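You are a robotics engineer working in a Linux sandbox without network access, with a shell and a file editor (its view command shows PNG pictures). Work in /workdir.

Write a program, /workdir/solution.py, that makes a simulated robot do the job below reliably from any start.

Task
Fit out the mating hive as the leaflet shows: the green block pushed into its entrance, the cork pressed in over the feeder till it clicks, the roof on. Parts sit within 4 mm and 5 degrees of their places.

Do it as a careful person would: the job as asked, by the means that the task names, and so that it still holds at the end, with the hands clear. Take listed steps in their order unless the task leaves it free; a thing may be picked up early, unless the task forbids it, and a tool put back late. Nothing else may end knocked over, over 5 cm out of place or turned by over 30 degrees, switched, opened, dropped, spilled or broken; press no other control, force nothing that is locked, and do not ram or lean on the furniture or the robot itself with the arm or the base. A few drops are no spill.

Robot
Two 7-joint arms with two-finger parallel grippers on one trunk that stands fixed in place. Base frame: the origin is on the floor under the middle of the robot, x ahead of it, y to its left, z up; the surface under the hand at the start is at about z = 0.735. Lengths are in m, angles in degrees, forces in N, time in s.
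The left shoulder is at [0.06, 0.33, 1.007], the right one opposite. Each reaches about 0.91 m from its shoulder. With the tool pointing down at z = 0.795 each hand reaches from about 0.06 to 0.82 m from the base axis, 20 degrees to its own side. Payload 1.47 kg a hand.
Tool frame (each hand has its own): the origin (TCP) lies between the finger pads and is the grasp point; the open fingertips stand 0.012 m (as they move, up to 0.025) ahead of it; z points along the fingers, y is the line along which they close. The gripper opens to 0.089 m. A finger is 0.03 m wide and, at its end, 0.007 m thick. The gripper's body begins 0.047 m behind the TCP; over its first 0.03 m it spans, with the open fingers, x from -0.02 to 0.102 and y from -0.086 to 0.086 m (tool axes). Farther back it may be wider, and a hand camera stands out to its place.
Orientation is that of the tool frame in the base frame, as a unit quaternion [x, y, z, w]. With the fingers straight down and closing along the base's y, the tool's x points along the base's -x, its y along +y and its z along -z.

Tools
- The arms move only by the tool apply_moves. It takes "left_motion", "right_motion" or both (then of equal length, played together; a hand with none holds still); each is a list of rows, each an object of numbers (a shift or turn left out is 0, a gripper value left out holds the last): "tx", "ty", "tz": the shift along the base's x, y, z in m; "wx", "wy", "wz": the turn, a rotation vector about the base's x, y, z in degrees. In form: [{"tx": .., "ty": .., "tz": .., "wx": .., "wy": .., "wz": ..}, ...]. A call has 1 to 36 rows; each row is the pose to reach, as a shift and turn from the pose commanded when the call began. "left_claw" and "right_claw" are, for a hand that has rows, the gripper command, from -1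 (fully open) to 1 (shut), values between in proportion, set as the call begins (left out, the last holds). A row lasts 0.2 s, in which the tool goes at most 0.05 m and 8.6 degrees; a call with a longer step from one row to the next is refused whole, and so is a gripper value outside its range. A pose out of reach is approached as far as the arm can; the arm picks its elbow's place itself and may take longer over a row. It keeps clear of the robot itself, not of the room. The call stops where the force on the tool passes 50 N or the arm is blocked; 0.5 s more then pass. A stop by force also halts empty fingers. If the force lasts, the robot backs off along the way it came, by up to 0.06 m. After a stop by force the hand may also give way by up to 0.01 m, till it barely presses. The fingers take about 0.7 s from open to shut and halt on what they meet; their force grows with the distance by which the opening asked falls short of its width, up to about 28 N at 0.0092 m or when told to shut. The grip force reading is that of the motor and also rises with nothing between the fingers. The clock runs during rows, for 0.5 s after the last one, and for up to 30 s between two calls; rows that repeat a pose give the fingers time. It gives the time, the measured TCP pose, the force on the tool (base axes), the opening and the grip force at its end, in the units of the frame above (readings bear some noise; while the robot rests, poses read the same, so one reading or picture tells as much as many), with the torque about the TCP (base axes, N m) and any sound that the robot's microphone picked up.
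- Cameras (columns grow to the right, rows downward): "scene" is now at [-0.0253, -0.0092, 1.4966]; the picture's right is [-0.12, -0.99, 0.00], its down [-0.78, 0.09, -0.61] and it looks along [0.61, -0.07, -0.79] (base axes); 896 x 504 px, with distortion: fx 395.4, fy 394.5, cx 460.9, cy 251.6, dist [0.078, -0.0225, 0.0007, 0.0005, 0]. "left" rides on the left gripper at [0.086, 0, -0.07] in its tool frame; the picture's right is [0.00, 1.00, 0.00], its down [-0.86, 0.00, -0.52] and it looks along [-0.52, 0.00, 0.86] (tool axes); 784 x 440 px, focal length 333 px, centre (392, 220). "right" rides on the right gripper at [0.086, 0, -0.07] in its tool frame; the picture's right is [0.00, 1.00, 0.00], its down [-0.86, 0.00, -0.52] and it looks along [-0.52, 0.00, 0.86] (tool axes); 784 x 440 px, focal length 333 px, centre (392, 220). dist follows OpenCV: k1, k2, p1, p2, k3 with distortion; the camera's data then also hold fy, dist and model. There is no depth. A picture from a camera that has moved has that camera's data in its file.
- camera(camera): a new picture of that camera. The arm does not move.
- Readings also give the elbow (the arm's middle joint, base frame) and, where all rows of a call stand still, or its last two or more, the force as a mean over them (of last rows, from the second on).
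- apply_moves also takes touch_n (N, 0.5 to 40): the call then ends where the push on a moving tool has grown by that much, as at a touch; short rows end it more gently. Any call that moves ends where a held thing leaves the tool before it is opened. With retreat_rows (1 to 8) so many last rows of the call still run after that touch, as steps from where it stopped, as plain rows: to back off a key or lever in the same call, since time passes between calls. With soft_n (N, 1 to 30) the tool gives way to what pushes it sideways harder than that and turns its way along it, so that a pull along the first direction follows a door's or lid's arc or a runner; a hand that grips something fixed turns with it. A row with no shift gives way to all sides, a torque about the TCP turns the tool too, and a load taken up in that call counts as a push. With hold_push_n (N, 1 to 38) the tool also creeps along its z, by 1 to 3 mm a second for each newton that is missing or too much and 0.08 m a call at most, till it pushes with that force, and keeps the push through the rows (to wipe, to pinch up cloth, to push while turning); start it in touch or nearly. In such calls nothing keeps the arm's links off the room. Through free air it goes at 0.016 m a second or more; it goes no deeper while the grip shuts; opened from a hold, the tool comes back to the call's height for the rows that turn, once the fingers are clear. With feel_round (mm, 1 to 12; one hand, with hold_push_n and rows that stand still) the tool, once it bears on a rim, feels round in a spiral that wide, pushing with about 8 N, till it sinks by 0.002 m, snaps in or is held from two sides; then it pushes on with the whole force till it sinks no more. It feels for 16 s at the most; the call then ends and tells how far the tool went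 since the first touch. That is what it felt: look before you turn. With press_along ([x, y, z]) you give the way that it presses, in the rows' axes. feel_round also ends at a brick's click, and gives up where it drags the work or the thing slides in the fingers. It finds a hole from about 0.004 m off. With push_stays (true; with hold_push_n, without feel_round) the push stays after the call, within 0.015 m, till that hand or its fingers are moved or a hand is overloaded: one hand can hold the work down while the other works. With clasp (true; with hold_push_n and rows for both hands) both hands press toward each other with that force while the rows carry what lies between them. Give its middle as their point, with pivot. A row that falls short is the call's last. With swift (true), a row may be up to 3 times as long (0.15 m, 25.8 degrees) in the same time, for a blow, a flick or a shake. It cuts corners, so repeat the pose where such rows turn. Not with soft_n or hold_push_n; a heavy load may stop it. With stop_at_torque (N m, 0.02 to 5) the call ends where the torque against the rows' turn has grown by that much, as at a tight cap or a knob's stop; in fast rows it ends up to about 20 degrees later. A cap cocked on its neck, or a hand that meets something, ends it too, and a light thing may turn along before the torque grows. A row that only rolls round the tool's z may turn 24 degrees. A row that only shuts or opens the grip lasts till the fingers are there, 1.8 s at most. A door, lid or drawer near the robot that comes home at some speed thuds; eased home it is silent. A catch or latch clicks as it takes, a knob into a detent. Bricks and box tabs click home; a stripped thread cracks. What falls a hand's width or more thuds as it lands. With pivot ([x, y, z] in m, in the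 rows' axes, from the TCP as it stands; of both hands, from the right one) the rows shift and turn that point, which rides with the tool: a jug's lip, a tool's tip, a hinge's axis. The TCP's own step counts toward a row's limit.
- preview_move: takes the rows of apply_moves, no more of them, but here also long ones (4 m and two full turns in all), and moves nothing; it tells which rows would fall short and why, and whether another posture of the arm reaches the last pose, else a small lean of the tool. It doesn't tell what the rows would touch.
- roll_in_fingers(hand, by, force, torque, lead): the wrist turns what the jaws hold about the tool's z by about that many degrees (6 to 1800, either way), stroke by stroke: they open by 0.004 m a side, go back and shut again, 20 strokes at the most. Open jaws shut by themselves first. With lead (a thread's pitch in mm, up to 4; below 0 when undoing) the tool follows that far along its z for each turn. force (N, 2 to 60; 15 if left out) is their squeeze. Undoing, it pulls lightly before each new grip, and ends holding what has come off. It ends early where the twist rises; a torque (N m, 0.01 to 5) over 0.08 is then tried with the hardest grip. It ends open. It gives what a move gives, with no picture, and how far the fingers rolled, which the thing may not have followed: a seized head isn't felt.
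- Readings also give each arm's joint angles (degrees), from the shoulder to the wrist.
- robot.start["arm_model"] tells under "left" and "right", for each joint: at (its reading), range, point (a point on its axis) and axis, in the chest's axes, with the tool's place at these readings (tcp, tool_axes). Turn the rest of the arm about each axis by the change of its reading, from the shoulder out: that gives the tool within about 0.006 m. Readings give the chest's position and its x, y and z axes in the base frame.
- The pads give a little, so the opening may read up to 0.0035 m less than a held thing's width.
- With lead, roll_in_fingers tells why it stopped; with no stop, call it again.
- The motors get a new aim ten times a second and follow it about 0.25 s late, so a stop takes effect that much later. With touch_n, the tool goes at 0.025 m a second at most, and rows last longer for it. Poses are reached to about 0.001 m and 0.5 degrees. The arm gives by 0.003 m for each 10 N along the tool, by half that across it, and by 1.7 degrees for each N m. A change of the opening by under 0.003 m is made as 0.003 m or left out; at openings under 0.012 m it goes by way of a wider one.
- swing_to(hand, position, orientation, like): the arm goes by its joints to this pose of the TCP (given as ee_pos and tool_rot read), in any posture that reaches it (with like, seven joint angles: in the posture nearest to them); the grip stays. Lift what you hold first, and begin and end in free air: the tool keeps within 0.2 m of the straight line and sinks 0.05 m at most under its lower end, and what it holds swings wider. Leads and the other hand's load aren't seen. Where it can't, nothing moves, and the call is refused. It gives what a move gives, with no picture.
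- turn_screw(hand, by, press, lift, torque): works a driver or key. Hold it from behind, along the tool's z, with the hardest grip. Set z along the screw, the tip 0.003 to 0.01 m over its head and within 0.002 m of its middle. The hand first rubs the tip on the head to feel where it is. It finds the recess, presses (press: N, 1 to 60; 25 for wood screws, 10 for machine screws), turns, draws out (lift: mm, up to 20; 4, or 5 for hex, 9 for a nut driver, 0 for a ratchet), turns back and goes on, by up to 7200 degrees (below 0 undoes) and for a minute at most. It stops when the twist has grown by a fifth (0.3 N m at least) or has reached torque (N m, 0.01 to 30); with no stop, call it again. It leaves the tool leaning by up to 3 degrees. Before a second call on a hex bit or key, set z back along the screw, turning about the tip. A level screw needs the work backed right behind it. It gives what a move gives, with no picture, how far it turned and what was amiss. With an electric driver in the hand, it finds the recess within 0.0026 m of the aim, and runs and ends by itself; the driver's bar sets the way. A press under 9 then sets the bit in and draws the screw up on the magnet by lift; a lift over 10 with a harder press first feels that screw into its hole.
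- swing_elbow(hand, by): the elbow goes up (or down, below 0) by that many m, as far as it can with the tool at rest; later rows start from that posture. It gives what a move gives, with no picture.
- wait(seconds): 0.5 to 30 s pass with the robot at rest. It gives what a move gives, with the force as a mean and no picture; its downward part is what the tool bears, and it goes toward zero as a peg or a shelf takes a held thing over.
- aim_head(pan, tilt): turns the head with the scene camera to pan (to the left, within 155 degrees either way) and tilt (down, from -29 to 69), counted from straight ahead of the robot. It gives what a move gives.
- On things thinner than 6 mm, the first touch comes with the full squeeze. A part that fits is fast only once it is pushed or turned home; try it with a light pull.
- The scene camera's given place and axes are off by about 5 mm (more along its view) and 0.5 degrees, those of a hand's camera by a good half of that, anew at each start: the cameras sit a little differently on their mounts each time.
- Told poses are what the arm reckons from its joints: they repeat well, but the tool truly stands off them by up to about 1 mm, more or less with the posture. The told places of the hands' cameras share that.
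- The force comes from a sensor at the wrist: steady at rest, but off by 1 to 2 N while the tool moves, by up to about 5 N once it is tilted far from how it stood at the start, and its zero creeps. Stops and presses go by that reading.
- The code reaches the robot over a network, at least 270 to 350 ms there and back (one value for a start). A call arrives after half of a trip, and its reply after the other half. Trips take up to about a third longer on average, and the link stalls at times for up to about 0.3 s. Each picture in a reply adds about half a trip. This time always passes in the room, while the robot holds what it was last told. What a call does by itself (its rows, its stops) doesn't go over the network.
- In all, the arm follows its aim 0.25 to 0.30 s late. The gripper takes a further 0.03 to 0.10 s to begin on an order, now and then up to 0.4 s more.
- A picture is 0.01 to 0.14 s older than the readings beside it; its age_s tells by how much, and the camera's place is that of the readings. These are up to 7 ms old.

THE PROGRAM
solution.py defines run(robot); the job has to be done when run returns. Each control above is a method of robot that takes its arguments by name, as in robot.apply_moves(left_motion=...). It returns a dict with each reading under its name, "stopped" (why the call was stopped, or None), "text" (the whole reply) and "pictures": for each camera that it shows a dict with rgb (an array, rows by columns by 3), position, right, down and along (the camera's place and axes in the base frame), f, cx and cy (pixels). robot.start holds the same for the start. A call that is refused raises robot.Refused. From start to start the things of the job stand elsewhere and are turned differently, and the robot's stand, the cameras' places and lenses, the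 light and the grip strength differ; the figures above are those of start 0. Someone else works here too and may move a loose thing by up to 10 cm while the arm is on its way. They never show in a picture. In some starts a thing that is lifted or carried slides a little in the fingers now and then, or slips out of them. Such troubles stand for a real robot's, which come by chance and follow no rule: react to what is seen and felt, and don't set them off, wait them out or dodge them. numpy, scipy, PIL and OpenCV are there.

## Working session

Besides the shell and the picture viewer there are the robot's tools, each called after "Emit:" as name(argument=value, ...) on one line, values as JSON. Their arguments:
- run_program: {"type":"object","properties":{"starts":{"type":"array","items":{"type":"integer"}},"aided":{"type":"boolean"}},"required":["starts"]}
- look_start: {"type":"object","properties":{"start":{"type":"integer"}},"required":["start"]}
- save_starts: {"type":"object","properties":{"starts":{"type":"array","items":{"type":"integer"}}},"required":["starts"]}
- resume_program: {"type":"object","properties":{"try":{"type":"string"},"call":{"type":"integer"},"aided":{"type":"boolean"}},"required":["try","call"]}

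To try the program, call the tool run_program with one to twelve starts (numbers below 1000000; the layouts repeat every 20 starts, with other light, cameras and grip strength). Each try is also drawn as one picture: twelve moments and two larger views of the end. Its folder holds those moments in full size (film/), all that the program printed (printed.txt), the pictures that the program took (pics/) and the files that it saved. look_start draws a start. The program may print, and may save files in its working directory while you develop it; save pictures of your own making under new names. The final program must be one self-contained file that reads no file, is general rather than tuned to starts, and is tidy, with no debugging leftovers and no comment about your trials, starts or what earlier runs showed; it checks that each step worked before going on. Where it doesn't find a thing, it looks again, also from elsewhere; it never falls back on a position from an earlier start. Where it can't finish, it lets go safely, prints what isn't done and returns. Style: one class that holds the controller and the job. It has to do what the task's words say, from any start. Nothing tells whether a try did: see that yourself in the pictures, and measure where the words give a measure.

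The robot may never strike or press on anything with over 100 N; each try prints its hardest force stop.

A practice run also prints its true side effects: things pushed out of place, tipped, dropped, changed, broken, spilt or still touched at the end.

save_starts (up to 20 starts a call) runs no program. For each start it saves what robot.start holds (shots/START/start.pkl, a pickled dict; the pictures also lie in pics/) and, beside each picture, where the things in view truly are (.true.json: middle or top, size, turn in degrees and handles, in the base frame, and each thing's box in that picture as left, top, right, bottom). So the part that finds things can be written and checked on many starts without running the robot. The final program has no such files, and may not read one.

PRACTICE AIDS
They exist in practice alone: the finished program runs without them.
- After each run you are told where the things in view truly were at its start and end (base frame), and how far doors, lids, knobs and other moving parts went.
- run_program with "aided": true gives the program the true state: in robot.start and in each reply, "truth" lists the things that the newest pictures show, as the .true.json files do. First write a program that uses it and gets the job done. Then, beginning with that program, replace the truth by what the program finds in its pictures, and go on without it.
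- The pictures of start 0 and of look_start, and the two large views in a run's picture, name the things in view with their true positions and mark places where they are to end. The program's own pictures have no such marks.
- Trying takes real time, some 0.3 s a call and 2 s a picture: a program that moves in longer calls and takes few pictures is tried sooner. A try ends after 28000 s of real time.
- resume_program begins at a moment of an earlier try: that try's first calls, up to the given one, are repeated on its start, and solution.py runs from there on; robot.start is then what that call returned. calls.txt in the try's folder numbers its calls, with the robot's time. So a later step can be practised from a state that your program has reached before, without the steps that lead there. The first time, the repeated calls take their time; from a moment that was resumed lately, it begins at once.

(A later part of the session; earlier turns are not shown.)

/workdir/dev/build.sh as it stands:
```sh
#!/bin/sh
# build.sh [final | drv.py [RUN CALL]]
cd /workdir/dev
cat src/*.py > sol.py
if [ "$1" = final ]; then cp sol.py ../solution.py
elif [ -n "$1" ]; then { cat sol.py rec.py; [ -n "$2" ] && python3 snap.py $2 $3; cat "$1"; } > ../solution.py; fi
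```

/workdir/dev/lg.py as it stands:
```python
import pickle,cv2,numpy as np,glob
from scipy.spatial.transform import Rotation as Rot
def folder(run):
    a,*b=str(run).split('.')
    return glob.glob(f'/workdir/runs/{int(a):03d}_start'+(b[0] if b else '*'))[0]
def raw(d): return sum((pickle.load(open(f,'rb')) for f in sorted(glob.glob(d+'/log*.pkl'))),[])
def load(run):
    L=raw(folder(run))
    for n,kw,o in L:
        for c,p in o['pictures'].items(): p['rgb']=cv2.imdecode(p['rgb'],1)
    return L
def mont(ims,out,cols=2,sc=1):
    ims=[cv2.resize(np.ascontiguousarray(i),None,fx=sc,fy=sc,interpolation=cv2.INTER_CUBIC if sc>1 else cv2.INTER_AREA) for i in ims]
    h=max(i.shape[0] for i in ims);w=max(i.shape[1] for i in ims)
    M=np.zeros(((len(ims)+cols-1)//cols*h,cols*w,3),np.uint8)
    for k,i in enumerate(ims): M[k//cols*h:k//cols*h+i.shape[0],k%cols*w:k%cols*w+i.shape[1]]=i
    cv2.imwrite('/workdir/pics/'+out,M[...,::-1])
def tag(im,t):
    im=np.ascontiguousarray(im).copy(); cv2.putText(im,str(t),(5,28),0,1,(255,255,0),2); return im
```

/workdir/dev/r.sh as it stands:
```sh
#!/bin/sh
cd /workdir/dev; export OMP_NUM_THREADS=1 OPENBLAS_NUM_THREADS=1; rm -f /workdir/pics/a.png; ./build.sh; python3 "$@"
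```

Emit:
run_program(starts=[0,1,3,4,5,7,9,10,12,13,14,18], aided=true)

```text
start 0: the program ran to its end; ended at 195 s after 62 calls; force stops 0; side effects: none; picture: runs/045_start0/film.png
truly, at the start (base frame, m): hive box middle [0.609, -0.225, 0.798], turned -85.0 degrees; wax frame middle [0.63, 0.144, 0.801], turned -90.0 degrees; wax frame middle [0.63, 0.102, 0.801], turned -90.0 degrees; wax frame middle [0.63, 0.06, 0.801], turned -90.0 degrees; wax frame middle [0.63, 0.018, 0.801], turned -90.0 degrees; queen excluder middle [0.63, -0.028, 0.796], turned -90.0 degrees; feeder tub middle [0.418, 0.251, 0.786], turned -99.0 degrees; entrance block middle [0.578, 0.287, 0.746], turned 90.0 degrees; crown board middle [0.42, -0.288, 0.747], turned -85.0 degrees; hive roof middle [0.623, -0.528, 0.776], turned 73.0 degrees; cork middle [0.374, -0.068, 0.747], turned 85.0 degrees
truly, at the end (base frame, m): hive box middle [0.609, -0.225, 0.798], turned -85.0 degrees; wax frame middle [0.63, 0.144, 0.801], turned -90.0 degrees; wax frame middle [0.63, 0.102, 0.801], turned -90.0 degrees; wax frame middle [0.63, 0.06, 0.801], turned -90.0 degrees; wax frame middle [0.63, 0.018, 0.801], turned -90.0 degrees; queen excluder middle [0.633, -0.269, 0.798], turned -86.0 degrees; feeder tub middle [0.418, 0.251, 0.786], turned -99.0 degrees; entrance block middle [0.578, 0.287, 0.746], turned 90.0 degrees; crown board middle [0.42, -0.288, 0.747], turned -85.0 degrees; hive roof middle [0.623, -0.528, 0.776], turned 73.0 degrees; cork middle [0.374, -0.068, 0.747], turned 85.0 degrees
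Trying again: the excluder slipped out of the fingers.

start 1: the program ran to its end; ended at 358 s after 123 calls; force stops 0; side effects: none; picture: runs/045_start1/film.png
truly, at the start (base frame, m): hive box middle [0.518, -0.163, 0.798], turned -97.0 degrees; wax frame middle [0.53, 0.244, 0.801], turned -90.0 degrees; wax frame middle [0.53, 0.202, 0.801], turned -90.0 degrees; wax frame middle [0.53, 0.16, 0.801], turned -90.0 degrees; wax frame middle [0.53, 0.118, 0.801], turned -90.0 degrees; queen excluder middle [0.53, 0.072, 0.796], turned -90.0 degrees; feeder tub middle [0.375, 0.103, 0.786], turned -157.0 degrees; entrance block middle [0.565, 0.006, 0.746], turned -20.0 degrees; crown board middle [0.332, -0.162, 0.747], turned -95.0 degrees; hive roof middle [0.484, -0.431, 0.776], turned 0.0 degrees; cork middle [0.45, 0.001, 0.747], turned 114.0 degrees; hive leaflet middle [0.742, -0.068, 0.868], turned -90.0 degrees
truly, at the end (base frame, m): hive box middle [0.518, -0.163, 0.798], turned -97.0 degrees; wax frame middle [0.53, 0.244, 0.801], turned -90.0 degrees; wax frame middle [0.53, 0.202, 0.801], turned -90.0 degrees; wax frame middle [0.53, 0.16, 0.801], turned -90.0 degrees; wax frame middle [0.53, 0.118, 0.801], turned -90.0 degrees; queen excluder middle [0.515, 0.003, 0.756], turned 35.0 degrees; feeder tub middle [0.375, 0.103, 0.786], turned -157.0 degrees; entrance block middle [0.565, 0.006, 0.746], turned -20.0 degrees; crown board middle [0.332, -0.162, 0.747], turned -95.0 degrees; hive roof middle [0.484, -0.431, 0.776], turned 0.0 degrees; cork middle [0.449, 0.001, 0.747], turned 112.0 degrees
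Trying again: the excluder slipped out of the fingers.
Trying again: there is no room to fit the excluder.
Trying again: there is no room to fit the excluder.
Trying again: there is no room to fit the excluder.
Trying again: there is no room to fit the excluder.
Trying again: there is no room to fit the excluder.
Trying again: there is no room to fit the excluder.

start 3: the program ran to its end; ended at 271 s after 108 calls; force stops 0; side effects: none; picture: runs/045_start3/film.png
truly, at the start (base frame, m): hive box middle [0.582, -0.171, 0.798], turned -83.0 degrees; wax frame middle [0.58, 0.194, 0.801], turned -90.0 degrees; wax frame middle [0.58, 0.152, 0.801], turned -90.0 degrees; wax frame middle [0.58, 0.11, 0.801], turned -90.0 degrees; wax frame middle [0.58, 0.068, 0.801], turned -90.0 degrees; queen excluder middle [0.58, 0.022, 0.796], turned -90.0 degrees; feeder tub middle [0.468, 0.241, 0.786], turned 167.0 degrees; entrance block middle [0.39, 0.087, 0.746], turned -145.0 degrees; crown board middle [0.393, -0.124, 0.747], turned -83.0 degrees; hive roof middle [0.508, -0.503, 0.776], turned -148.0 degrees; cork middle [0.686, 0.141, 0.747], turned 53.0 degrees
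truly, at the end (base frame, m): hive box middle [0.582, -0.171, 0.798], turned -83.0 degrees; wax frame middle [0.58, 0.194, 0.801], turned -90.0 degrees; wax frame middle [0.58, 0.152, 0.801], turned -90.0 degrees; wax frame middle [0.58, 0.11, 0.801], turned -90.0 degrees; wax frame middle [0.58, 0.068, 0.801], turned -90.0 degrees; queen excluder middle [0.592, -0.094, 0.796], turned -88.0 degrees; feeder tub middle [0.468, 0.241, 0.786], turned 167.0 degrees; entrance block middle [0.39, 0.087, 0.746], turned -145.0 degrees; crown board middle [0.393, -0.124, 0.747], turned -83.0 degrees; hive roof middle [0.508, -0.503, 0.776], turned -148.0 degrees; cork middle [0.686, 0.141, 0.747], turned 53.0 degrees
Trying again: the excluder slipped out of the fingers.
Trying again: there is no room to fit the excluder.
Trying again: there is no room to fit the excluder.
Trying again: there is no room to fit the excluder.
Trying again: there is no room to fit the excluder.
Trying again: there is no room to fit the excluder.
Trying again: there is no room to fit the excluder.

start 4: the program ran to its end; ended at 185 s after 61 calls; force stops 0; side effects: none; picture: runs/045_start4/film.png
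truly, at the start (base frame, m): hive box middle [0.578, -0.254, 0.798], turned -99.0 degrees; wax frame middle [0.58, 0.144, 0.801], turned -90.0 degrees; wax frame middle [0.58, 0.102, 0.801], turned -90.0 degrees; wax frame middle [0.58, 0.06, 0.801], turned -90.0 degrees; wax frame middle [0.58, 0.018, 0.801], turned -90.0 degrees; queen excluder middle [0.58, -0.028, 0.796], turned -90.0 degrees; feeder tub middle [0.416, 0.128, 0.786], turned 85.0 degrees; entrance block middle [0.588, 0.249, 0.746], turned 63.0 degrees; crown board middle [0.382, -0.272, 0.747], turned -93.0 degrees; hive roof middle [0.573, -0.568, 0.776], turned -162.0 degrees; cork middle [0.352, -0.081, 0.747], turned -178.0 degrees
truly, at the end (base frame, m): hive box middle [0.581, -0.255, 0.798], turned -99.0 degrees; wax frame middle [0.58, 0.144, 0.801], turned -90.0 degrees; wax frame middle [0.58, 0.102, 0.801], turned -90.0 degrees; wax frame middle [0.58, 0.06, 0.801], turned -90.0 degrees; wax frame middle [0.58, 0.018, 0.801], turned -90.0 degrees; queen excluder middle [0.593, -0.302, 0.798], turned -99.0 degrees; feeder tub middle [0.416, 0.128, 0.786], turned 85.0 degrees; entrance block middle [0.588, 0.249, 0.746], turned 63.0 degrees; crown board middle [0.382, -0.272, 0.747], turned -93.0 degrees; hive roof middle [0.573, -0.568, 0.776], turned -162.0 degrees; cork middle [0.352, -0.081, 0.747], turned -178.0 degrees
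Trying again: the excluder slipped out of the fingers.

start 5: the program ran to its end; ended at 184 s after 59 calls; force stops 0; side effects: none; picture: runs/045_start5/film.png
truly, at the start (base frame, m): hive box middle [0.438, -0.157, 0.798], turned -92.0 degrees; wax frame middle [0.48, 0.244, 0.801], turned -90.0 degrees; wax frame middle [0.48, 0.202, 0.801], turned -90.0 degrees; wax frame middle [0.48, 0.16, 0.801], turned -90.0 degrees; wax frame middle [0.48, 0.118, 0.801], turned -90.0 degrees; queen excluder middle [0.48, 0.072, 0.796], turned -90.0 degrees; feeder tub middle [0.273, 0.12, 0.786], turned 111.0 degrees; entrance block middle [0.377, 0.031, 0.746], turned 115.0 degrees; crown board middle [0.257, -0.184, 0.747], turned -89.0 degrees; hive roof middle [0.46, -0.528, 0.776], turned -4.0 degrees; cork middle [0.573, -0.048, 0.747], turned 161.0 degrees; hive leaflet middle [0.73, -0.12, 0.868], turned -89.0 degrees
truly, at the end (base frame, m): hive box middle [0.438, -0.156, 0.798], turned -91.0 degrees; wax frame middle [0.48, 0.244, 0.801], turned -90.0 degrees; wax frame middle [0.48, 0.202, 0.801], turned -90.0 degrees; wax frame middle [0.48, 0.16, 0.801], turned -90.0 degrees; wax frame middle [0.48, 0.118, 0.801], turned -90.0 degrees; queen excluder middle [0.457, -0.202, 0.798], turned -91.0 degrees; feeder tub middle [0.273, 0.12, 0.786], turned 111.0 degrees; entrance block middle [0.377, 0.031, 0.746], turned 115.0 degrees; crown board middle [0.257, -0.184, 0.747], turned -89.0 degrees; hive roof middle [0.46, -0.528, 0.776], turned -4.0 degrees; cork middle [0.573, -0.048, 0.747], turned 161.0 degrees
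Trying again: the excluder slipped out of the fingers.

start 7: the program ran to its end; ended at 180 s after 59 calls; force stops 0; side effects: none; picture: runs/045_start7/film.png
truly, at the start (base frame, m): hive box middle [0.5, -0.178, 0.798], turned -92.0 degrees; wax frame middle [0.53, 0.194, 0.801], turned -90.0 degrees; wax frame middle [0.53, 0.152, 0.801], turned -90.0 degrees; wax frame middle [0.53, 0.11, 0.801], turned -90.0 degrees; wax frame middle [0.53, 0.068, 0.801], turned -90.0 degrees; queen excluder middle [0.53, 0.022, 0.796], turned -90.0 degrees; feeder tub middle [0.37, 0.177, 0.786], turned 26.0 degrees; entrance block middle [0.362, 0.314, 0.746], turned -129.0 degrees; crown board middle [0.32, -0.209, 0.747], turned -88.0 degrees; hive roof middle [0.465, -0.512, 0.776], turned 140.0 degrees; cork middle [0.296, -0.029, 0.747], turned -144.0 degrees
truly, at the end (base frame, m): hive box middle [0.499, -0.178, 0.798], turned -92.0 degrees; wax frame middle [0.53, 0.194, 0.801], turned -90.0 degrees; wax frame middle [0.53, 0.152, 0.801], turned -90.0 degrees; wax frame middle [0.53, 0.11, 0.801], turned -90.0 degrees; wax frame middle [0.53, 0.068, 0.801], turned -90.0 degrees; queen excluder middle [0.517, -0.223, 0.798], turned -92.0 degrees; feeder tub middle [0.37, 0.177, 0.786], turned 26.0 degrees; entrance block middle [0.362, 0.314, 0.746], turned -129.0 degrees; crown board middle [0.32, -0.209, 0.747], turned -88.0 degrees; hive roof middle [0.465, -0.512, 0.776], turned 140.0 degrees; cork middle [0.296, -0.029, 0.747], turned -144.0 degrees
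Trying again: the excluder slipped out of the fingers.

start 9: the program ran to its end; ended at 298 s after 108 calls; force stops 0; side effects: none; picture: runs/045_start9/film.png
truly, at the start (base frame, m): hive box middle [0.458, -0.287, 0.798], turned -97.0 degrees; wax frame middle [0.48, 0.144, 0.801], turned -90.0 degrees; wax frame middle [0.48, 0.102, 0.801], turned -90.0 degrees; wax frame middle [0.48, 0.06, 0.801], turned -90.0 degrees; wax frame middle [0.48, 0.018, 0.801], turned -90.0 degrees; queen excluder middle [0.48, -0.028, 0.796], turned -90.0 degrees; feeder tub middle [0.333, 0.175, 0.786], turned 153.0 degrees; entrance block middle [0.363, -0.038, 0.746], turned 80.0 degrees; crown board middle [0.268, -0.24, 0.747], turned -84.0 degrees; hive roof middle [0.596, -0.559, 0.776], turned -18.0 degrees; cork middle [0.301, 0.085, 0.747], turned -108.0 degrees; hive leaflet middle [0.714, -0.184, 0.868], turned -102.0 degrees
truly, at the end (base frame, m): hive box middle [0.458, -0.287, 0.798], turned -97.0 degrees; wax frame middle [0.48, 0.144, 0.801], turned -90.0 degrees; wax frame middle [0.48, 0.102, 0.801], turned -90.0 degrees; wax frame middle [0.48, 0.06, 0.801], turned -90.0 degrees; wax frame middle [0.48, 0.018, 0.801], turned -90.0 degrees; queen excluder middle [0.485, -0.116, 0.737], turned -93.0 degrees; feeder tub middle [0.333, 0.175, 0.786], turned 153.0 degrees; entrance block middle [0.363, -0.038, 0.746], turned 80.0 degrees; crown board middle [0.268, -0.24, 0.747], turned -84.0 degrees; hive roof middle [0.596, -0.559, 0.776], turned -18.0 degrees; cork middle [0.301, 0.085, 0.747], turned -108.0 degrees
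Trying again: the excluder slipped out of the fingers.
Trying again: there is no room to fit the excluder.
Trying again: there is no room to fit the excluder.
Trying again: there is no room to fit the excluder.
Trying again: there is no room to fit the excluder.
Trying again: there is no room to fit the excluder.
Trying again: there is no room to fit the excluder.

start 10: the program ran to its end; ended at 215 s after 74 calls; force stops 0; side effects: none; picture: runs/045_start10/film.png
truly, at the start (base frame, m): hive box middle [0.489, -0.181, 0.798], turned -94.0 degrees; wax frame middle [0.48, 0.194, 0.801], turned -90.0 degrees; wax frame middle [0.48, 0.152, 0.801], turned -90.0 degrees; wax frame middle [0.48, 0.11, 0.801], turned -90.0 degrees; wax frame middle [0.48, 0.068, 0.801], turned -90.0 degrees; queen excluder middle [0.48, 0.022, 0.796], turned -90.0 degrees; feeder tub middle [0.298, 0.225, 0.786], turned -1.0 degrees; entrance block middle [0.327, 0.076, 0.746], turned 157.0 degrees; crown board middle [0.289, -0.204, 0.747], turned -102.0 degrees; hive roof middle [0.418, -0.461, 0.776], turned 6.0 degrees; cork middle [0.333, -0.052, 0.747], turned -156.0 degrees; hive leaflet middle [0.728, -0.137, 0.868], turned -94.0 degrees
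truly, at the end (base frame, m): hive box middle [0.489, -0.181, 0.798], turned -94.0 degrees; wax frame middle [0.48, 0.194, 0.801], turned -90.0 degrees; wax frame middle [0.48, 0.152, 0.801], turned -90.0 degrees; wax frame middle [0.48, 0.11, 0.801], turned -90.0 degrees; wax frame middle [0.48, 0.068, 0.801], turned -90.0 degrees; queen excluder middle [0.506, -0.227, 0.798], turned -94.0 degrees; feeder tub middle [0.298, 0.225, 0.786], turned -1.0 degrees; entrance block middle [0.327, 0.076, 0.746], turned 157.0 degrees; crown board middle [0.289, -0.204, 0.747], turned -102.0 degrees; hive roof middle [0.418, -0.461, 0.776], turned 6.0 degrees; cork middle [0.333, -0.052, 0.747], turned -156.0 degrees
Trying again: the excluder slipped out of the fingers.

start 12: the program ran to its end; ended at 198 s after 63 calls; force stops 0; side effects: none; picture: runs/045_start12/film.png
truly, at the start (base frame, m): hive box middle [0.475, -0.211, 0.798], turned -82.0 degrees; wax frame middle [0.48, 0.144, 0.801], turned -90.0 degrees; wax frame middle [0.48, 0.102, 0.801], turned -90.0 degrees; wax frame middle [0.48, 0.06, 0.801], turned -90.0 degrees; wax frame middle [0.48, 0.018, 0.801], turned -90.0 degrees; queen excluder middle [0.48, -0.028, 0.796], turned -90.0 degrees; feeder tub middle [0.268, 0.162, 0.786], turned -93.0 degrees; entrance block middle [0.265, -0.01, 0.746], turned 175.0 degrees; crown board middle [0.273, -0.265, 0.747], turned -95.0 degrees; hive roof middle [0.436, -0.66, 0.776], turned 1.0 degrees; cork middle [0.341, 0.044, 0.747], turned 6.0 degrees; hive leaflet middle [0.716, -0.216, 0.868], turned -87.0 degrees
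truly, at the end (base frame, m): hive box middle [0.474, -0.211, 0.798], turned -82.0 degrees; wax frame middle [0.48, 0.144, 0.801], turned -90.0 degrees; wax frame middle [0.48, 0.102, 0.801], turned -90.0 degrees; wax frame middle [0.48, 0.06, 0.801], turned -90.0 degrees; wax frame middle [0.48, 0.018, 0.801], turned -90.0 degrees; queen excluder middle [0.5, -0.253, 0.798], turned -82.0 degrees; feeder tub middle [0.268, 0.162, 0.786], turned -93.0 degrees; entrance block middle [0.265, -0.01, 0.746], turned 175.0 degrees; crown board middle [0.273, -0.265, 0.747], turned -95.0 degrees; hive roof middle [0.436, -0.66, 0.776], turned 1.0 degrees; cork middle [0.341, 0.044, 0.747], turned 6.0 degrees
Trying again: the excluder slipped out of the fingers.

start 13: the program ran to its end; ended at 188 s after 61 calls; force stops 0; side effects: none; picture: runs/045_start13/film.png
truly, at the start (base frame, m): hive box middle [0.545, -0.095, 0.798], turned -97.0 degrees; wax frame middle [0.58, 0.244, 0.801], turned -90.0 degrees; wax frame middle [0.58, 0.202, 0.801], turned -90.0 degrees; wax frame middle [0.58, 0.16, 0.801], turned -90.0 degrees; wax frame middle [0.58, 0.118, 0.801], turned -90.0 degrees; queen excluder middle [0.58, 0.072, 0.796], turned -90.0 degrees; feeder tub middle [0.604, 0.366, 0.786], turned 47.0 degrees; entrance block middle [0.395, 0.026, 0.746], turned 26.0 degrees; crown board middle [0.374, -0.186, 0.747], turned -88.0 degrees; hive roof middle [0.591, -0.459, 0.776], turned 90.0 degrees; cork middle [0.353, 0.136, 0.747], turned -40.0 degrees
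truly, at the end (base frame, m): hive box middle [0.545, -0.095, 0.798], turned -97.0 degrees; wax frame middle [0.58, 0.244, 0.801], turned -90.0 degrees; wax frame middle [0.58, 0.202, 0.801], turned -90.0 degrees; wax frame middle [0.58, 0.16, 0.801], turned -90.0 degrees; wax frame middle [0.58, 0.118, 0.801], turned -90.0 degrees; queen excluder middle [0.559, -0.142, 0.798], turned -97.0 degrees; feeder tub middle [0.604, 0.366, 0.786], turned 47.0 degrees; entrance block middle [0.395, 0.026, 0.746], turned 26.0 degrees; crown board middle [0.374, -0.186, 0.747], turned -88.0 degrees; hive roof middle [0.591, -0.459, 0.776], turned 90.0 degrees; cork middle [0.353, 0.136, 0.747], turned -40.0 degrees
Trying again: the excluder slipped out of the fingers.

start 14: the program ran to its end; ended at 183 s after 58 calls; force stops 0; side effects: none; picture: runs/045_start14/film.png
truly, at the start (base frame, m): hive box middle [0.514, -0.186, 0.798], turned 80.0 degrees; wax frame middle [0.53, 0.244, 0.801], turned -90.0 degrees; wax frame middle [0.53, 0.202, 0.801], turned -90.0 degrees; wax frame middle [0.53, 0.16, 0.801], turned -90.0 degrees; wax frame middle [0.53, 0.118, 0.801], turned -90.0 degrees; queen excluder middle [0.53, 0.072, 0.796], turned -90.0 degrees; feeder tub middle [0.36, 0.267, 0.786], turned -119.0 degrees; entrance block middle [0.407, 0.129, 0.746], turned -56.0 degrees; crown board middle [0.325, -0.178, 0.747], turned -92.0 degrees; hive roof middle [0.597, -0.549, 0.776], turned -169.0 degrees; cork middle [0.588, 0.003, 0.747], turned 171.0 degrees; hive leaflet middle [0.757, -0.101, 0.868], turned -93.0 degrees
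truly, at the end (base frame, m): hive box middle [0.514, -0.186, 0.798], turned 80.0 degrees; wax frame middle [0.53, 0.244, 0.801], turned -90.0 degrees; wax frame middle [0.53, 0.202, 0.801], turned -90.0 degrees; wax frame middle [0.53, 0.16, 0.801], turned -90.0 degrees; wax frame middle [0.53, 0.118, 0.801], turned -90.0 degrees; queen excluder middle [0.502, -0.138, 0.798], turned -100.0 degrees; feeder tub middle [0.36, 0.267, 0.786], turned -119.0 degrees; entrance block middle [0.407, 0.129, 0.746], turned -56.0 degrees; crown board middle [0.325, -0.178, 0.747], turned -92.0 degrees; hive roof middle [0.597, -0.549, 0.776], turned -169.0 degrees; cork middle [0.588, 0.003, 0.747], turned 171.0 degrees
Trying again: the excluder slipped out of the fingers.

start 18: the program ran to its end; ended at 294 s after 108 calls; force stops 0; side effects: none; picture: runs/045_start18/film.png
truly, at the start (base frame, m): hive box middle [0.46, -0.132, 0.798], turned -89.0 degrees; wax frame middle [0.48, 0.194, 0.801], turned -90.0 degrees; wax frame middle [0.48, 0.152, 0.801], turned -90.0 degrees; wax frame middle [0.48, 0.11, 0.801], turned -90.0 degrees; wax frame middle [0.48, 0.068, 0.801], turned -90.0 degrees; queen excluder middle [0.48, 0.022, 0.796], turned -90.0 degrees; feeder tub middle [0.268, 0.187, 0.786], turned -138.0 degrees; entrance block middle [0.528, 0.275, 0.746], turned 138.0 degrees; crown board middle [0.268, -0.184, 0.747], turned -91.0 degrees; hive roof middle [0.453, -0.491, 0.776], turned 41.0 degrees; cork middle [0.344, 0.022, 0.747], turned 95.0 degrees; hive leaflet middle [0.735, -0.282, 0.868], turned -89.0 degrees
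truly, at the end (base frame, m): hive box middle [0.461, -0.132, 0.798], turned -89.0 degrees; wax frame middle [0.48, 0.194, 0.801], turned -90.0 degrees; wax frame middle [0.48, 0.152, 0.801], turned -90.0 degrees; wax frame middle [0.48, 0.11, 0.801], turned -90.0 degrees; wax frame middle [0.48, 0.068, 0.801], turned -90.0 degrees; queen excluder middle [0.48, -0.113, 0.749], turned 172.0 degrees; feeder tub middle [0.268, 0.187, 0.786], turned -138.0 degrees; entrance block middle [0.528, 0.275, 0.746], turned 138.0 degrees; crown board middle [0.268, -0.184, 0.747], turned -91.0 degrees; hive roof middle [0.453, -0.491, 0.776], turned 41.0 degrees; cork middle [0.344, 0.022, 0.747], turned 95.0 degrees
Trying again: the excluder slipped out of the fingers.
Trying again: there is no room to fit the excluder.
Trying again: there is no room to fit the excluder.
Trying again: there is no room to fit the excluder.
Trying again: there is no room to fit the excluder.
Trying again: there is no room to fit the excluder.
Trying again: there is no room to fit the excluder.
```

```bash
cd /workdir/dev; for s in 0 1 3 4 5 7 9 10 12 13 14 18; do echo "== $s: $(grep -h 'DROPPED' ../runs/045_start$s/dev.txt) | $(grep -h 'PIN' ../runs/045_start$s/dev.txt | head -1 | cut -c1-150)"; done; cat > m39.py <<'E'
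import cv2,glob,numpy as np,os
from lg import mont,tag
def rd(f): return cv2.imread(f)[...,::-1]
ims=[]
for s in(1,3,9,18):
    fs=sorted(glob.glob(f'/workdir/runs/045_start{s}/pics/*.png'));k=[i for i,f in enumerate(fs) if 'scene' in f][3]
    ims+=[tag(rd(f),f'{s}:'+os.path.basename(f)[:-4]) for f in fs[k-3:k]]
mont(ims,'a.png',3,0.75)
E
./r.sh m39.py
```

```text
== 0:    DROPPED excluder row 6 of 7 |    41 t134 PIN excluder [ 625.1 -236.4  785. ] [606.7 -236.4 919.4 | 16.3 -15.6 -89.9] slant 20 err -0.4 0.8 0.1 yaw 0.2 tilt 20 cpu 8
== 1:    DROPPED excluder row 0 of 8 |    40 t132 PIN block [575.8  -5.2 785. ] None cpu 6
== 3:    DROPPED excluder row 4 of 7 |    41 t125 PIN excluder [585.1 -91.4 785. ] [592.0 -74.5 843.8 | -16.2 -17.9 -86.7] slant 22 err 1.3 0.4 -0.0 yaw -0.0 tilt 22 cpu 8
== 4:    DROPPED excluder row 7 of 8 |    41 t129 PIN excluder [ 610.6 -269.6  785. ] [619.3 -272.7 921.0 | -16.1 15.7 -92.1] slant 20 err 1.7 -1.4 1.6 yaw -0.1 tilt 20 cpu 8
== 5:    DROPPED excluder row 4 of 8 |    41 t135 PIN excluder [455.4 -70.6 785. ] [430.8 -71.1 912.8 | 19.9 -19.9 -87.8] slant 25 err -0.2 -1.0 0.3 yaw -0.4 tilt 25 cpu 8
== 7:    DROPPED excluder row 6 of 7 |    41 t129 PIN excluder [ 512.6 -190.9  785. ] [517.5 -190.3 850.1 | 0.2 0.2 -92.4] slant 0 err -1.5 0.9 0.6 yaw 0.6 tilt 0 cpu 7
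== 9:    DROPPED excluder row 1 of 9 |    41 t130 PIN excluder [ 484.2 -112.6  785. ] [483.3 -168.4 736.9 | 70.7 66.8 -72.1] slant 89 err 1.1 -1.0 -1.2 yaw 6.3 tilt 90 cpu 7
== 10:    DROPPED excluder row 0 of 7 |    40 t130 PIN excluder [466.  -47.2 785. ] [464.5 -62.7 829.1 | 18.1 -16.8 91.2] slant 22 err -0.7 -1.3 -2.6 yaw -0.6 tilt 22 cpu 7
== 12:    DROPPED excluder row 0 of 7 |    41 t131 PIN excluder [490.1 -38.  785. ] [488.0 -18.3 847.5 | -3.7 -4.1 -89.9] slant 5 err 0.2 1.3 0.2 yaw 0.1 tilt 5 cpu 8
== 13:    DROPPED excluder row 0 of 6 |    41 t130 PIN excluder [581.   57.3 785. ] [580.7 72.0 848.9 | 0.1 0.0 -89.6] slant 0 err 1.7 0.1 0.4 yaw 0.4 tilt 0 cpu 9
== 14:  |    39 t127 PIN excluder [540.3  67.7 785. ] [541.8 72.2 846.9 | -0.5 0.1 -90.2] slant 0 err -1.5 -0.0 -0.6 yaw -0.2 tilt 0 cpu 9
== 18:    DROPPED excluder row 0 of 6 |    41 t130 PIN excluder [ 468.2 -116.9  785. ] [481.0 -163.8 751.2 | 67.7 -66.3 72.3] slant 87 err -0.4 0.6 -0.8 yaw -74.7 tilt 90 cpu 8
```

View /workdir/pics/a.png

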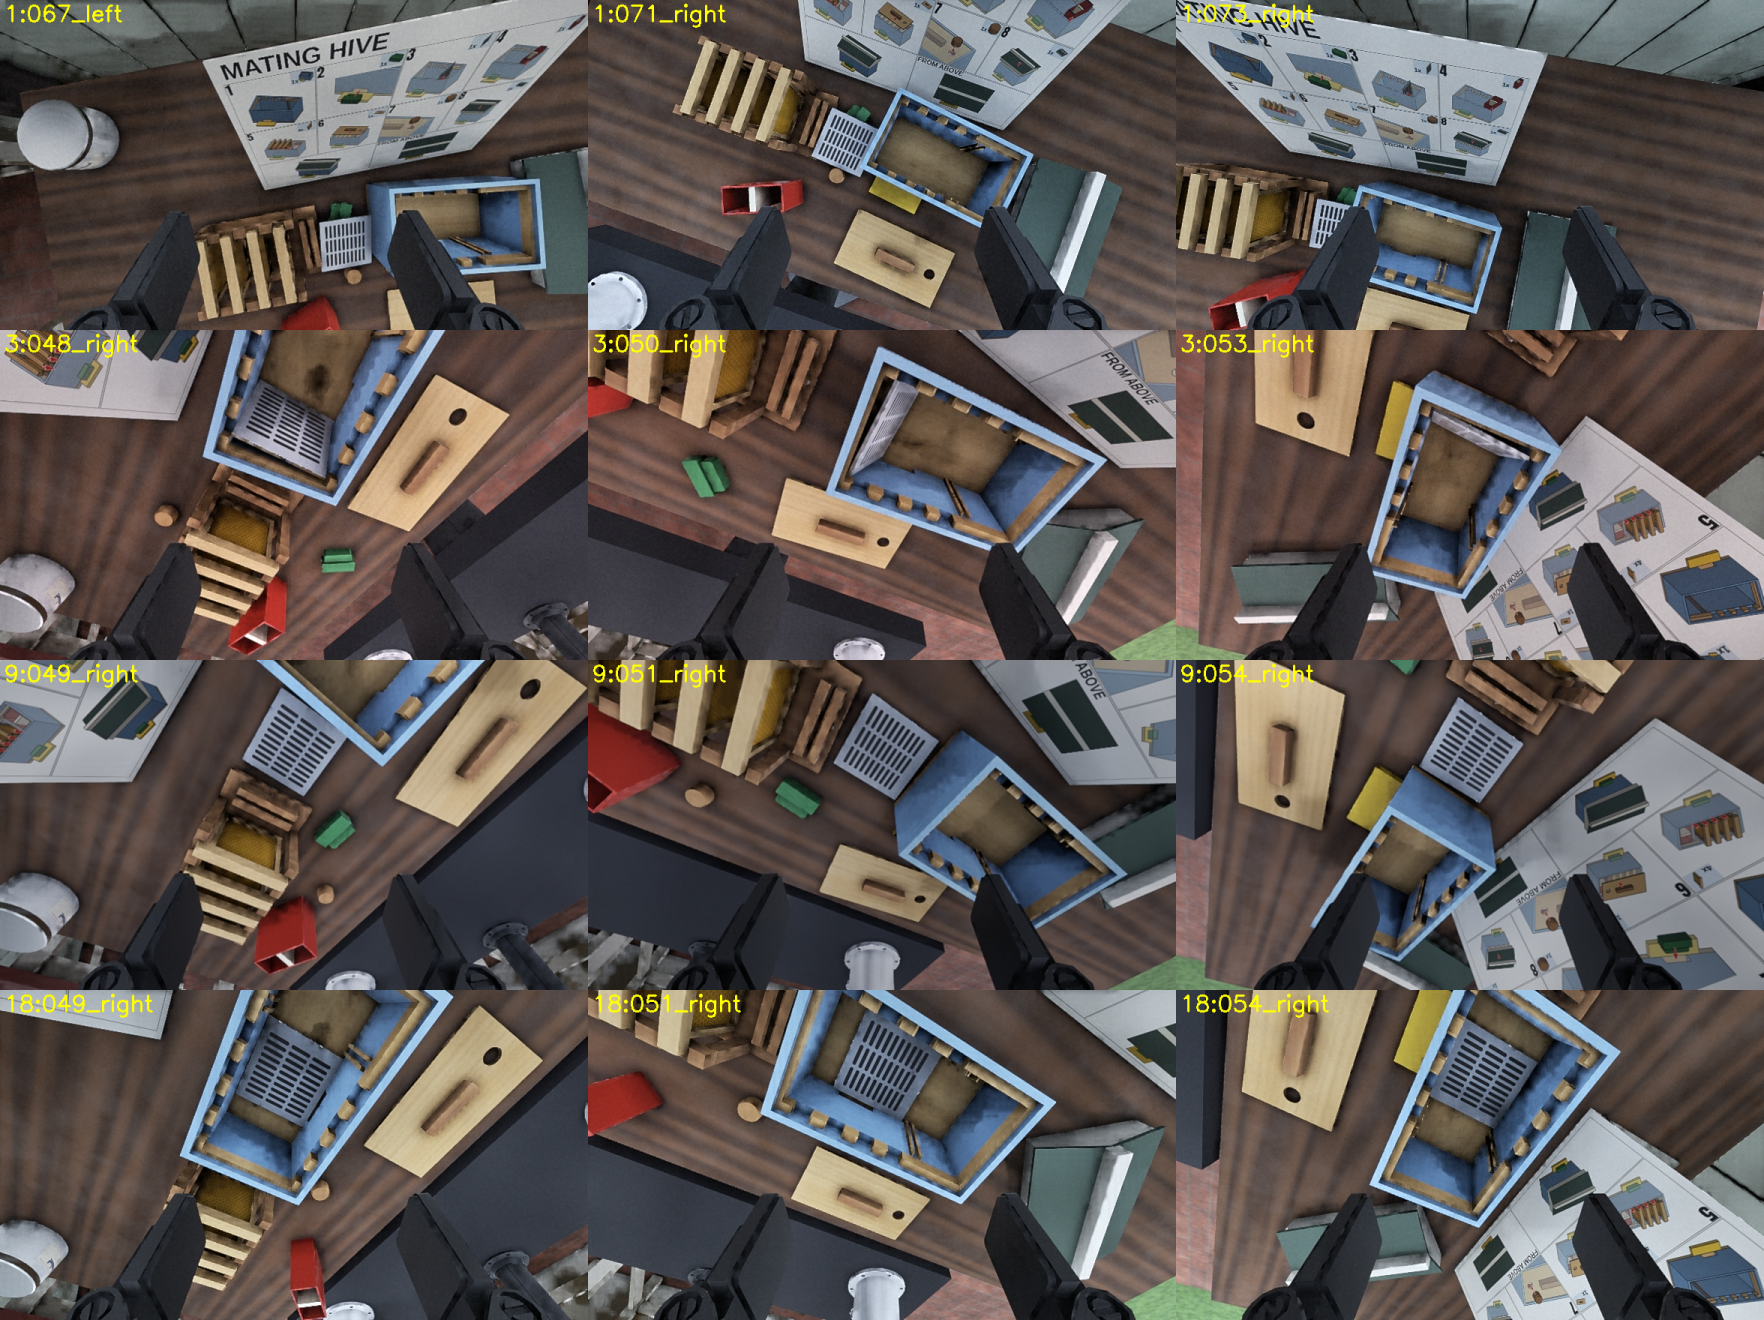

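```bash
cd /workdir/dev && cp final_v40.py ../solution.py && ls && diff -u src_v40/50_job.py src/50_job.py | head -300; for f in 10_geometry 20_shapes 30_vision 40_reach; do diff -u src_v40/$f.py src/$f.py; done
```

```text
J120.pkl
a1.py
a2.py
a3.py
a4.py
base.py
build.sh
c1.pkl
c1.py
c2.py
calls.py
cases.py
col.py
col2.pkl
col2.py
col3.py
col4.py
col5.pkl
col5.py
d7.py
drop.py
drop0.py
dropbuild.sh
drv.py
e.py
e1.py
e2.py
e3.py
e4.py
e5.py
e6.py
e7.py
ed.py
final_v35.py
final_v39.py
final_v40.py
h1.py
h2.py
h3.py
heldset.py
hs.py
i1.py
i1_0.pkl
i1_1.pkl
i2.py
kin.py
leaf.json
lg.py
m1.pkl
m1.py
m2.py
m3.pkl
m3.py
m39.py
m4.py
m5.pkl
m5.py
m6.py
meas.py
mont.py
near.py
o1.txt
o2.txt
off.py
og.txt
q1.py
q2.py
q2.txt
q3.py
q4.py
q5.py
r.sh
rec.py
reg.py
rp.py
rq.py
rs.py
s.sh
sl.py
snap.py
sol.py
src
src_v1
src_v14
src_v21
src_v26
src_v27
src_v34
src_v35
src_v40
st.py
t1.py
t2.py
t3.py
t4.py
t5.py
top.py
tr.py
v1.py
w1.py
x.py
x120.pkl
y.py
--- src_v40/50_job.py	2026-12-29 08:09:09.083853665 +0000
+++ src/50_job.py	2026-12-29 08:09:09.104269244 +0000
@@ -479,13 +479,17 @@
         cells = np.round((np.atleast_2d(points) - CELLS[0, 0])[:, 1::-1] / 10)
         return self.ground[tuple(np.clip(cells, 0, np.array(self.ground.shape) - 1).astype(int).T)].min()
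 
+    def all_picks(self, grips):
+        return [Record(hand=hand, grip=grip, cost=grip.cost) for hand, grip in product(self.hands, grips)]
+
     def picks(self, thing, handles=None):
         """The ways to take a thing as it lies, the best first."""
         holder = self.holder(thing)
         if holder:
             return [Record(hand=holder, grip=changed(holder.grip, tool=holder.grasp), cost=0.0)]
-        found = [Record(hand=hand, grip=grip, cost=grip.cost + self.pick_cost(hand, thing, thing.pose, grip))
-                 for hand, grip in product(self.hands, handles or thing.grips + thing.rescue * thing.fallen)]
+        found = self.all_picks(handles or thing.grips + thing.rescue * thing.fallen)
+        for pick in found:
+            pick.cost += self.pick_cost(pick.hand, thing, thing.pose, pick.grip.scoop or pick.grip)
         return sorted((pick for pick in found if pick.cost < np.inf), key=lambda pick: pick.cost)
 
     def direct_plan(self, part, picks):
@@ -549,9 +553,6 @@
                 break
         return min(options, key=lambda plan: plan.cost, default=None)
 
-    def all_picks(self, grips):
-        return [Record(hand=hand, grip=grip, cost=grip.cost) for hand, grip in product(self.hands, grips)]
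-
     def part_plan(self, part):
         """How to bring a part into the hive, or else to a spot from which it can go there; or None."""
         picks = self.picks(part)
@@ -612,9 +613,9 @@
 
     # ---- handling
 
-    def take(self, hand, thing, grip):
+    def take(self, hand, thing, hold):
         """Looks at a thing from above and, unless it lies otherwise than planned, closes the fingers on it."""
-        planned = thing.pose
+        planned, grip = thing.pose, hold.scoop or hold
         self.observe(self.look_at(hand, thing, planned @ grip.tool), thing)
         if len(thing.turns) > 2:
             thing.pose = thing.pose @ turned(z=yaw_of(inv(thing.pose) @ planned))
@@ -627,13 +628,13 @@
             self.move(hand, [raised(entry, max(0, hand.pose[2, 3] - goal[2, 3]))], step=10)
             raise self.snag(goal, f"the fingers met something on their way to the {thing.name}")
         self.set_fingers(hand, 0)
-        if not max(grip.width - 5, 0.6) < hand.opening < grip.width + 3:
+        if not max(hold.width - 5, 0.6) < hand.opening < grip.width + 3:
             self.set_fingers(hand, grip.opening)
             self.move(hand, [entry], step=10)
             raise self.lose(thing, f"the fingers missed the {thing.name}", thing.fallen or bool(thing.base))
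         off = inv(goal) @ hand.pose
-        hand.holds, hand.grip = thing, grip
-        hand.grasp = grip.tool @ pose(off[:3, 3] * (1, 0, 1), turn_of(off) * (0, 1, 0))
+        hand.holds, hand.grip = thing, hold
+        hand.grasp = hold.tool @ pose(off[:3, 3] * (1, 0, 1), turn_of(off) * (0, 1, 0))
         loose, thing.base, thing.fallen = thing.fallen or thing.name == "block", None, False
         if loose:
             self.work_free(hand)
@@ -787,8 +788,8 @@
         part.pose = result.pose
         return inv(self.hive.pose) @ part.pose
 
-    def fit_block(self, hand, block, seat):
-        self.slide_block(hand, seat)
+    def drive_home(self, hand, block, seat):
+        """Looks at the block in the entrance and pushes it in as far as it goes. Gives its pose in the hive."""
         place = self.inspect(hand, block, seat)
         for _ in range(3):
             if near(place, seat, 1.8, 3) or abs((place - seat)[0, 3]) > 5:
@@ -815,7 +816,8 @@
         """Puts the held part into its seat and checks that it sits there."""
         part = hand.holds
         if part.name == "block":
-            place = self.fit_block(hand, part, seat)
+            self.slide_block(hand, seat)
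+            place = self.drive_home(hand, part, seat)
         elif part.name == "cork":
             place = seat = self.fit_cork(hand, part, seat)
         else:
@@ -901,6 +903,17 @@
                 return
         raise Setback(f"the {part.name} can't be brought to the hive")
 
+    def check_block(self):
+        """Sees to the block once more: it sits loosely, and may have worked out while the hive was filled."""
+        block = self.things["block"]
+        hand = min(self.hands, key=lambda hand: norm(block.pose[:3, 3] - SHOULDERS[hand.side]))
+        block.base, block.fitted, block.fallen = None, False, True
+        with suppress(Setback, self.robot.Refused):
+            self.park(self.other(hand))
+            self.accept(block, self.drive_home(hand, block, block.seats[0]), block.seats[0])
+        if not block.fitted:
+            self.install(block)
+
     def order_notches(self):
         """Gives the notches farthest from the rack to the first frames, so the nearer stay free to pass them on."""
         frames = [part for part in self.parts if part.name.startswith("frame")]
@@ -926,6 +939,8 @@
             for part in self.parts:
                 if part.name == "frame 1":
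                     self.order_notches()
+                if part.name == "roof":
+                    self.check_block()
                 if not part.fitted:
                     self.install(part)
         except Exception as trouble:  # Whatever it was, the hands have to let go and clear off.
--- src_v40/40_reach.py	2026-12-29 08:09:09.083790745 +0000
+++ src/40_reach.py	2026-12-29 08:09:09.102982904 +0000
@@ -84,7 +84,7 @@
     """Grips from above that shut along the direction `across` on a point 10 behind the fingertips."""
     tcp = shifted(z=10 - fingertip(width))
     return [Record(tool=pose(point) @ turned(z=across + flip) @ DOWN @ turned(y=tilt) @ tcp,
-                   width=width, opening=opening, cost=cost + (tilt / 30) ** 2, slanted=False)
+                   width=width, opening=opening, cost=cost + (tilt / 30) ** 2, slanted=False, scoop=None)
             for flip in (-90, 90) for tilt in tilts]
 
 
@@ -140,6 +140,13 @@
             if grip.tool[:3, 2] @ (shape.middle - point) > 25]
 
 
+def scooped(grip, skew):
+    """A grip on the excluder that begins askew, with one finger under its edge; it swings in line as it is lifted."""
+    edge, opening = fingertip(grip.width) - 21, 18 + 0.4 * abs(skew)
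+    tool = grip.tool @ pose((0, 0, edge), (skew, 0, 0)) @ shifted(y=np.sign(skew) * (opening / 2 - 7), z=-edge - 4)
+    return changed(grip, cost=grip.cost + abs(skew) / 8, scoop=changed(grip, tool=tool, width=opening, opening=opening))
+
+
 def rescue_grips(name, shape):
     """Further grips for a part that doesn't stand upright."""
     found = []
@@ -152,6 +159,8 @@
         found += [slanted_grips((0, 0, z), 90, 10, 30, (-50, -45, -40, 40, 45, 50), [0]) for z in (108, 111)]
     elif name == "excluder":
         found = [edge_grips(shape, 4)]
+        square = [grip for grip in found[0] if np.abs(grip.tool[:3, 2]).max() > 0.99]
+        found += [[scooped(grip, skew) for grip in square] for skew in (-45, -33, -20, 20, 33, 45)]
     elif name.startswith("frame"):
         found = [bar_grips((0, y, z), "z", 6.5) for y in (-43.75, 43.75) for z in (-40, -55, -70)]
         found += [bar_grips((0, 0, -7), "y", 14), bar_grips((0, 0, -93.5), "y", 5), edge_grips(shape, 15)]
@@ -161,7 +170,7 @@
 def drags(name, shape):
     """Poses with the open fingertips just over a broad face of a part that can lie too flat to be gripped."""
     faces = [pose(shape.middle, (0, turn, 0)) @ shifted(z=shape.high[0] + 2 + fingertip(56)) for turn in (-90, 90)]
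-    return [Record(tool=face @ turned(z=yaw) @ DOWN, width=None, opening=56, cost=0.0, slanted=True)
+    return [Record(tool=face @ turned(z=yaw) @ DOWN, width=None, opening=56, cost=0.0, slanted=True, scoop=None)
             for face in faces if name == "feeder" for yaw in range(0, 360, 30)]
 
 
```

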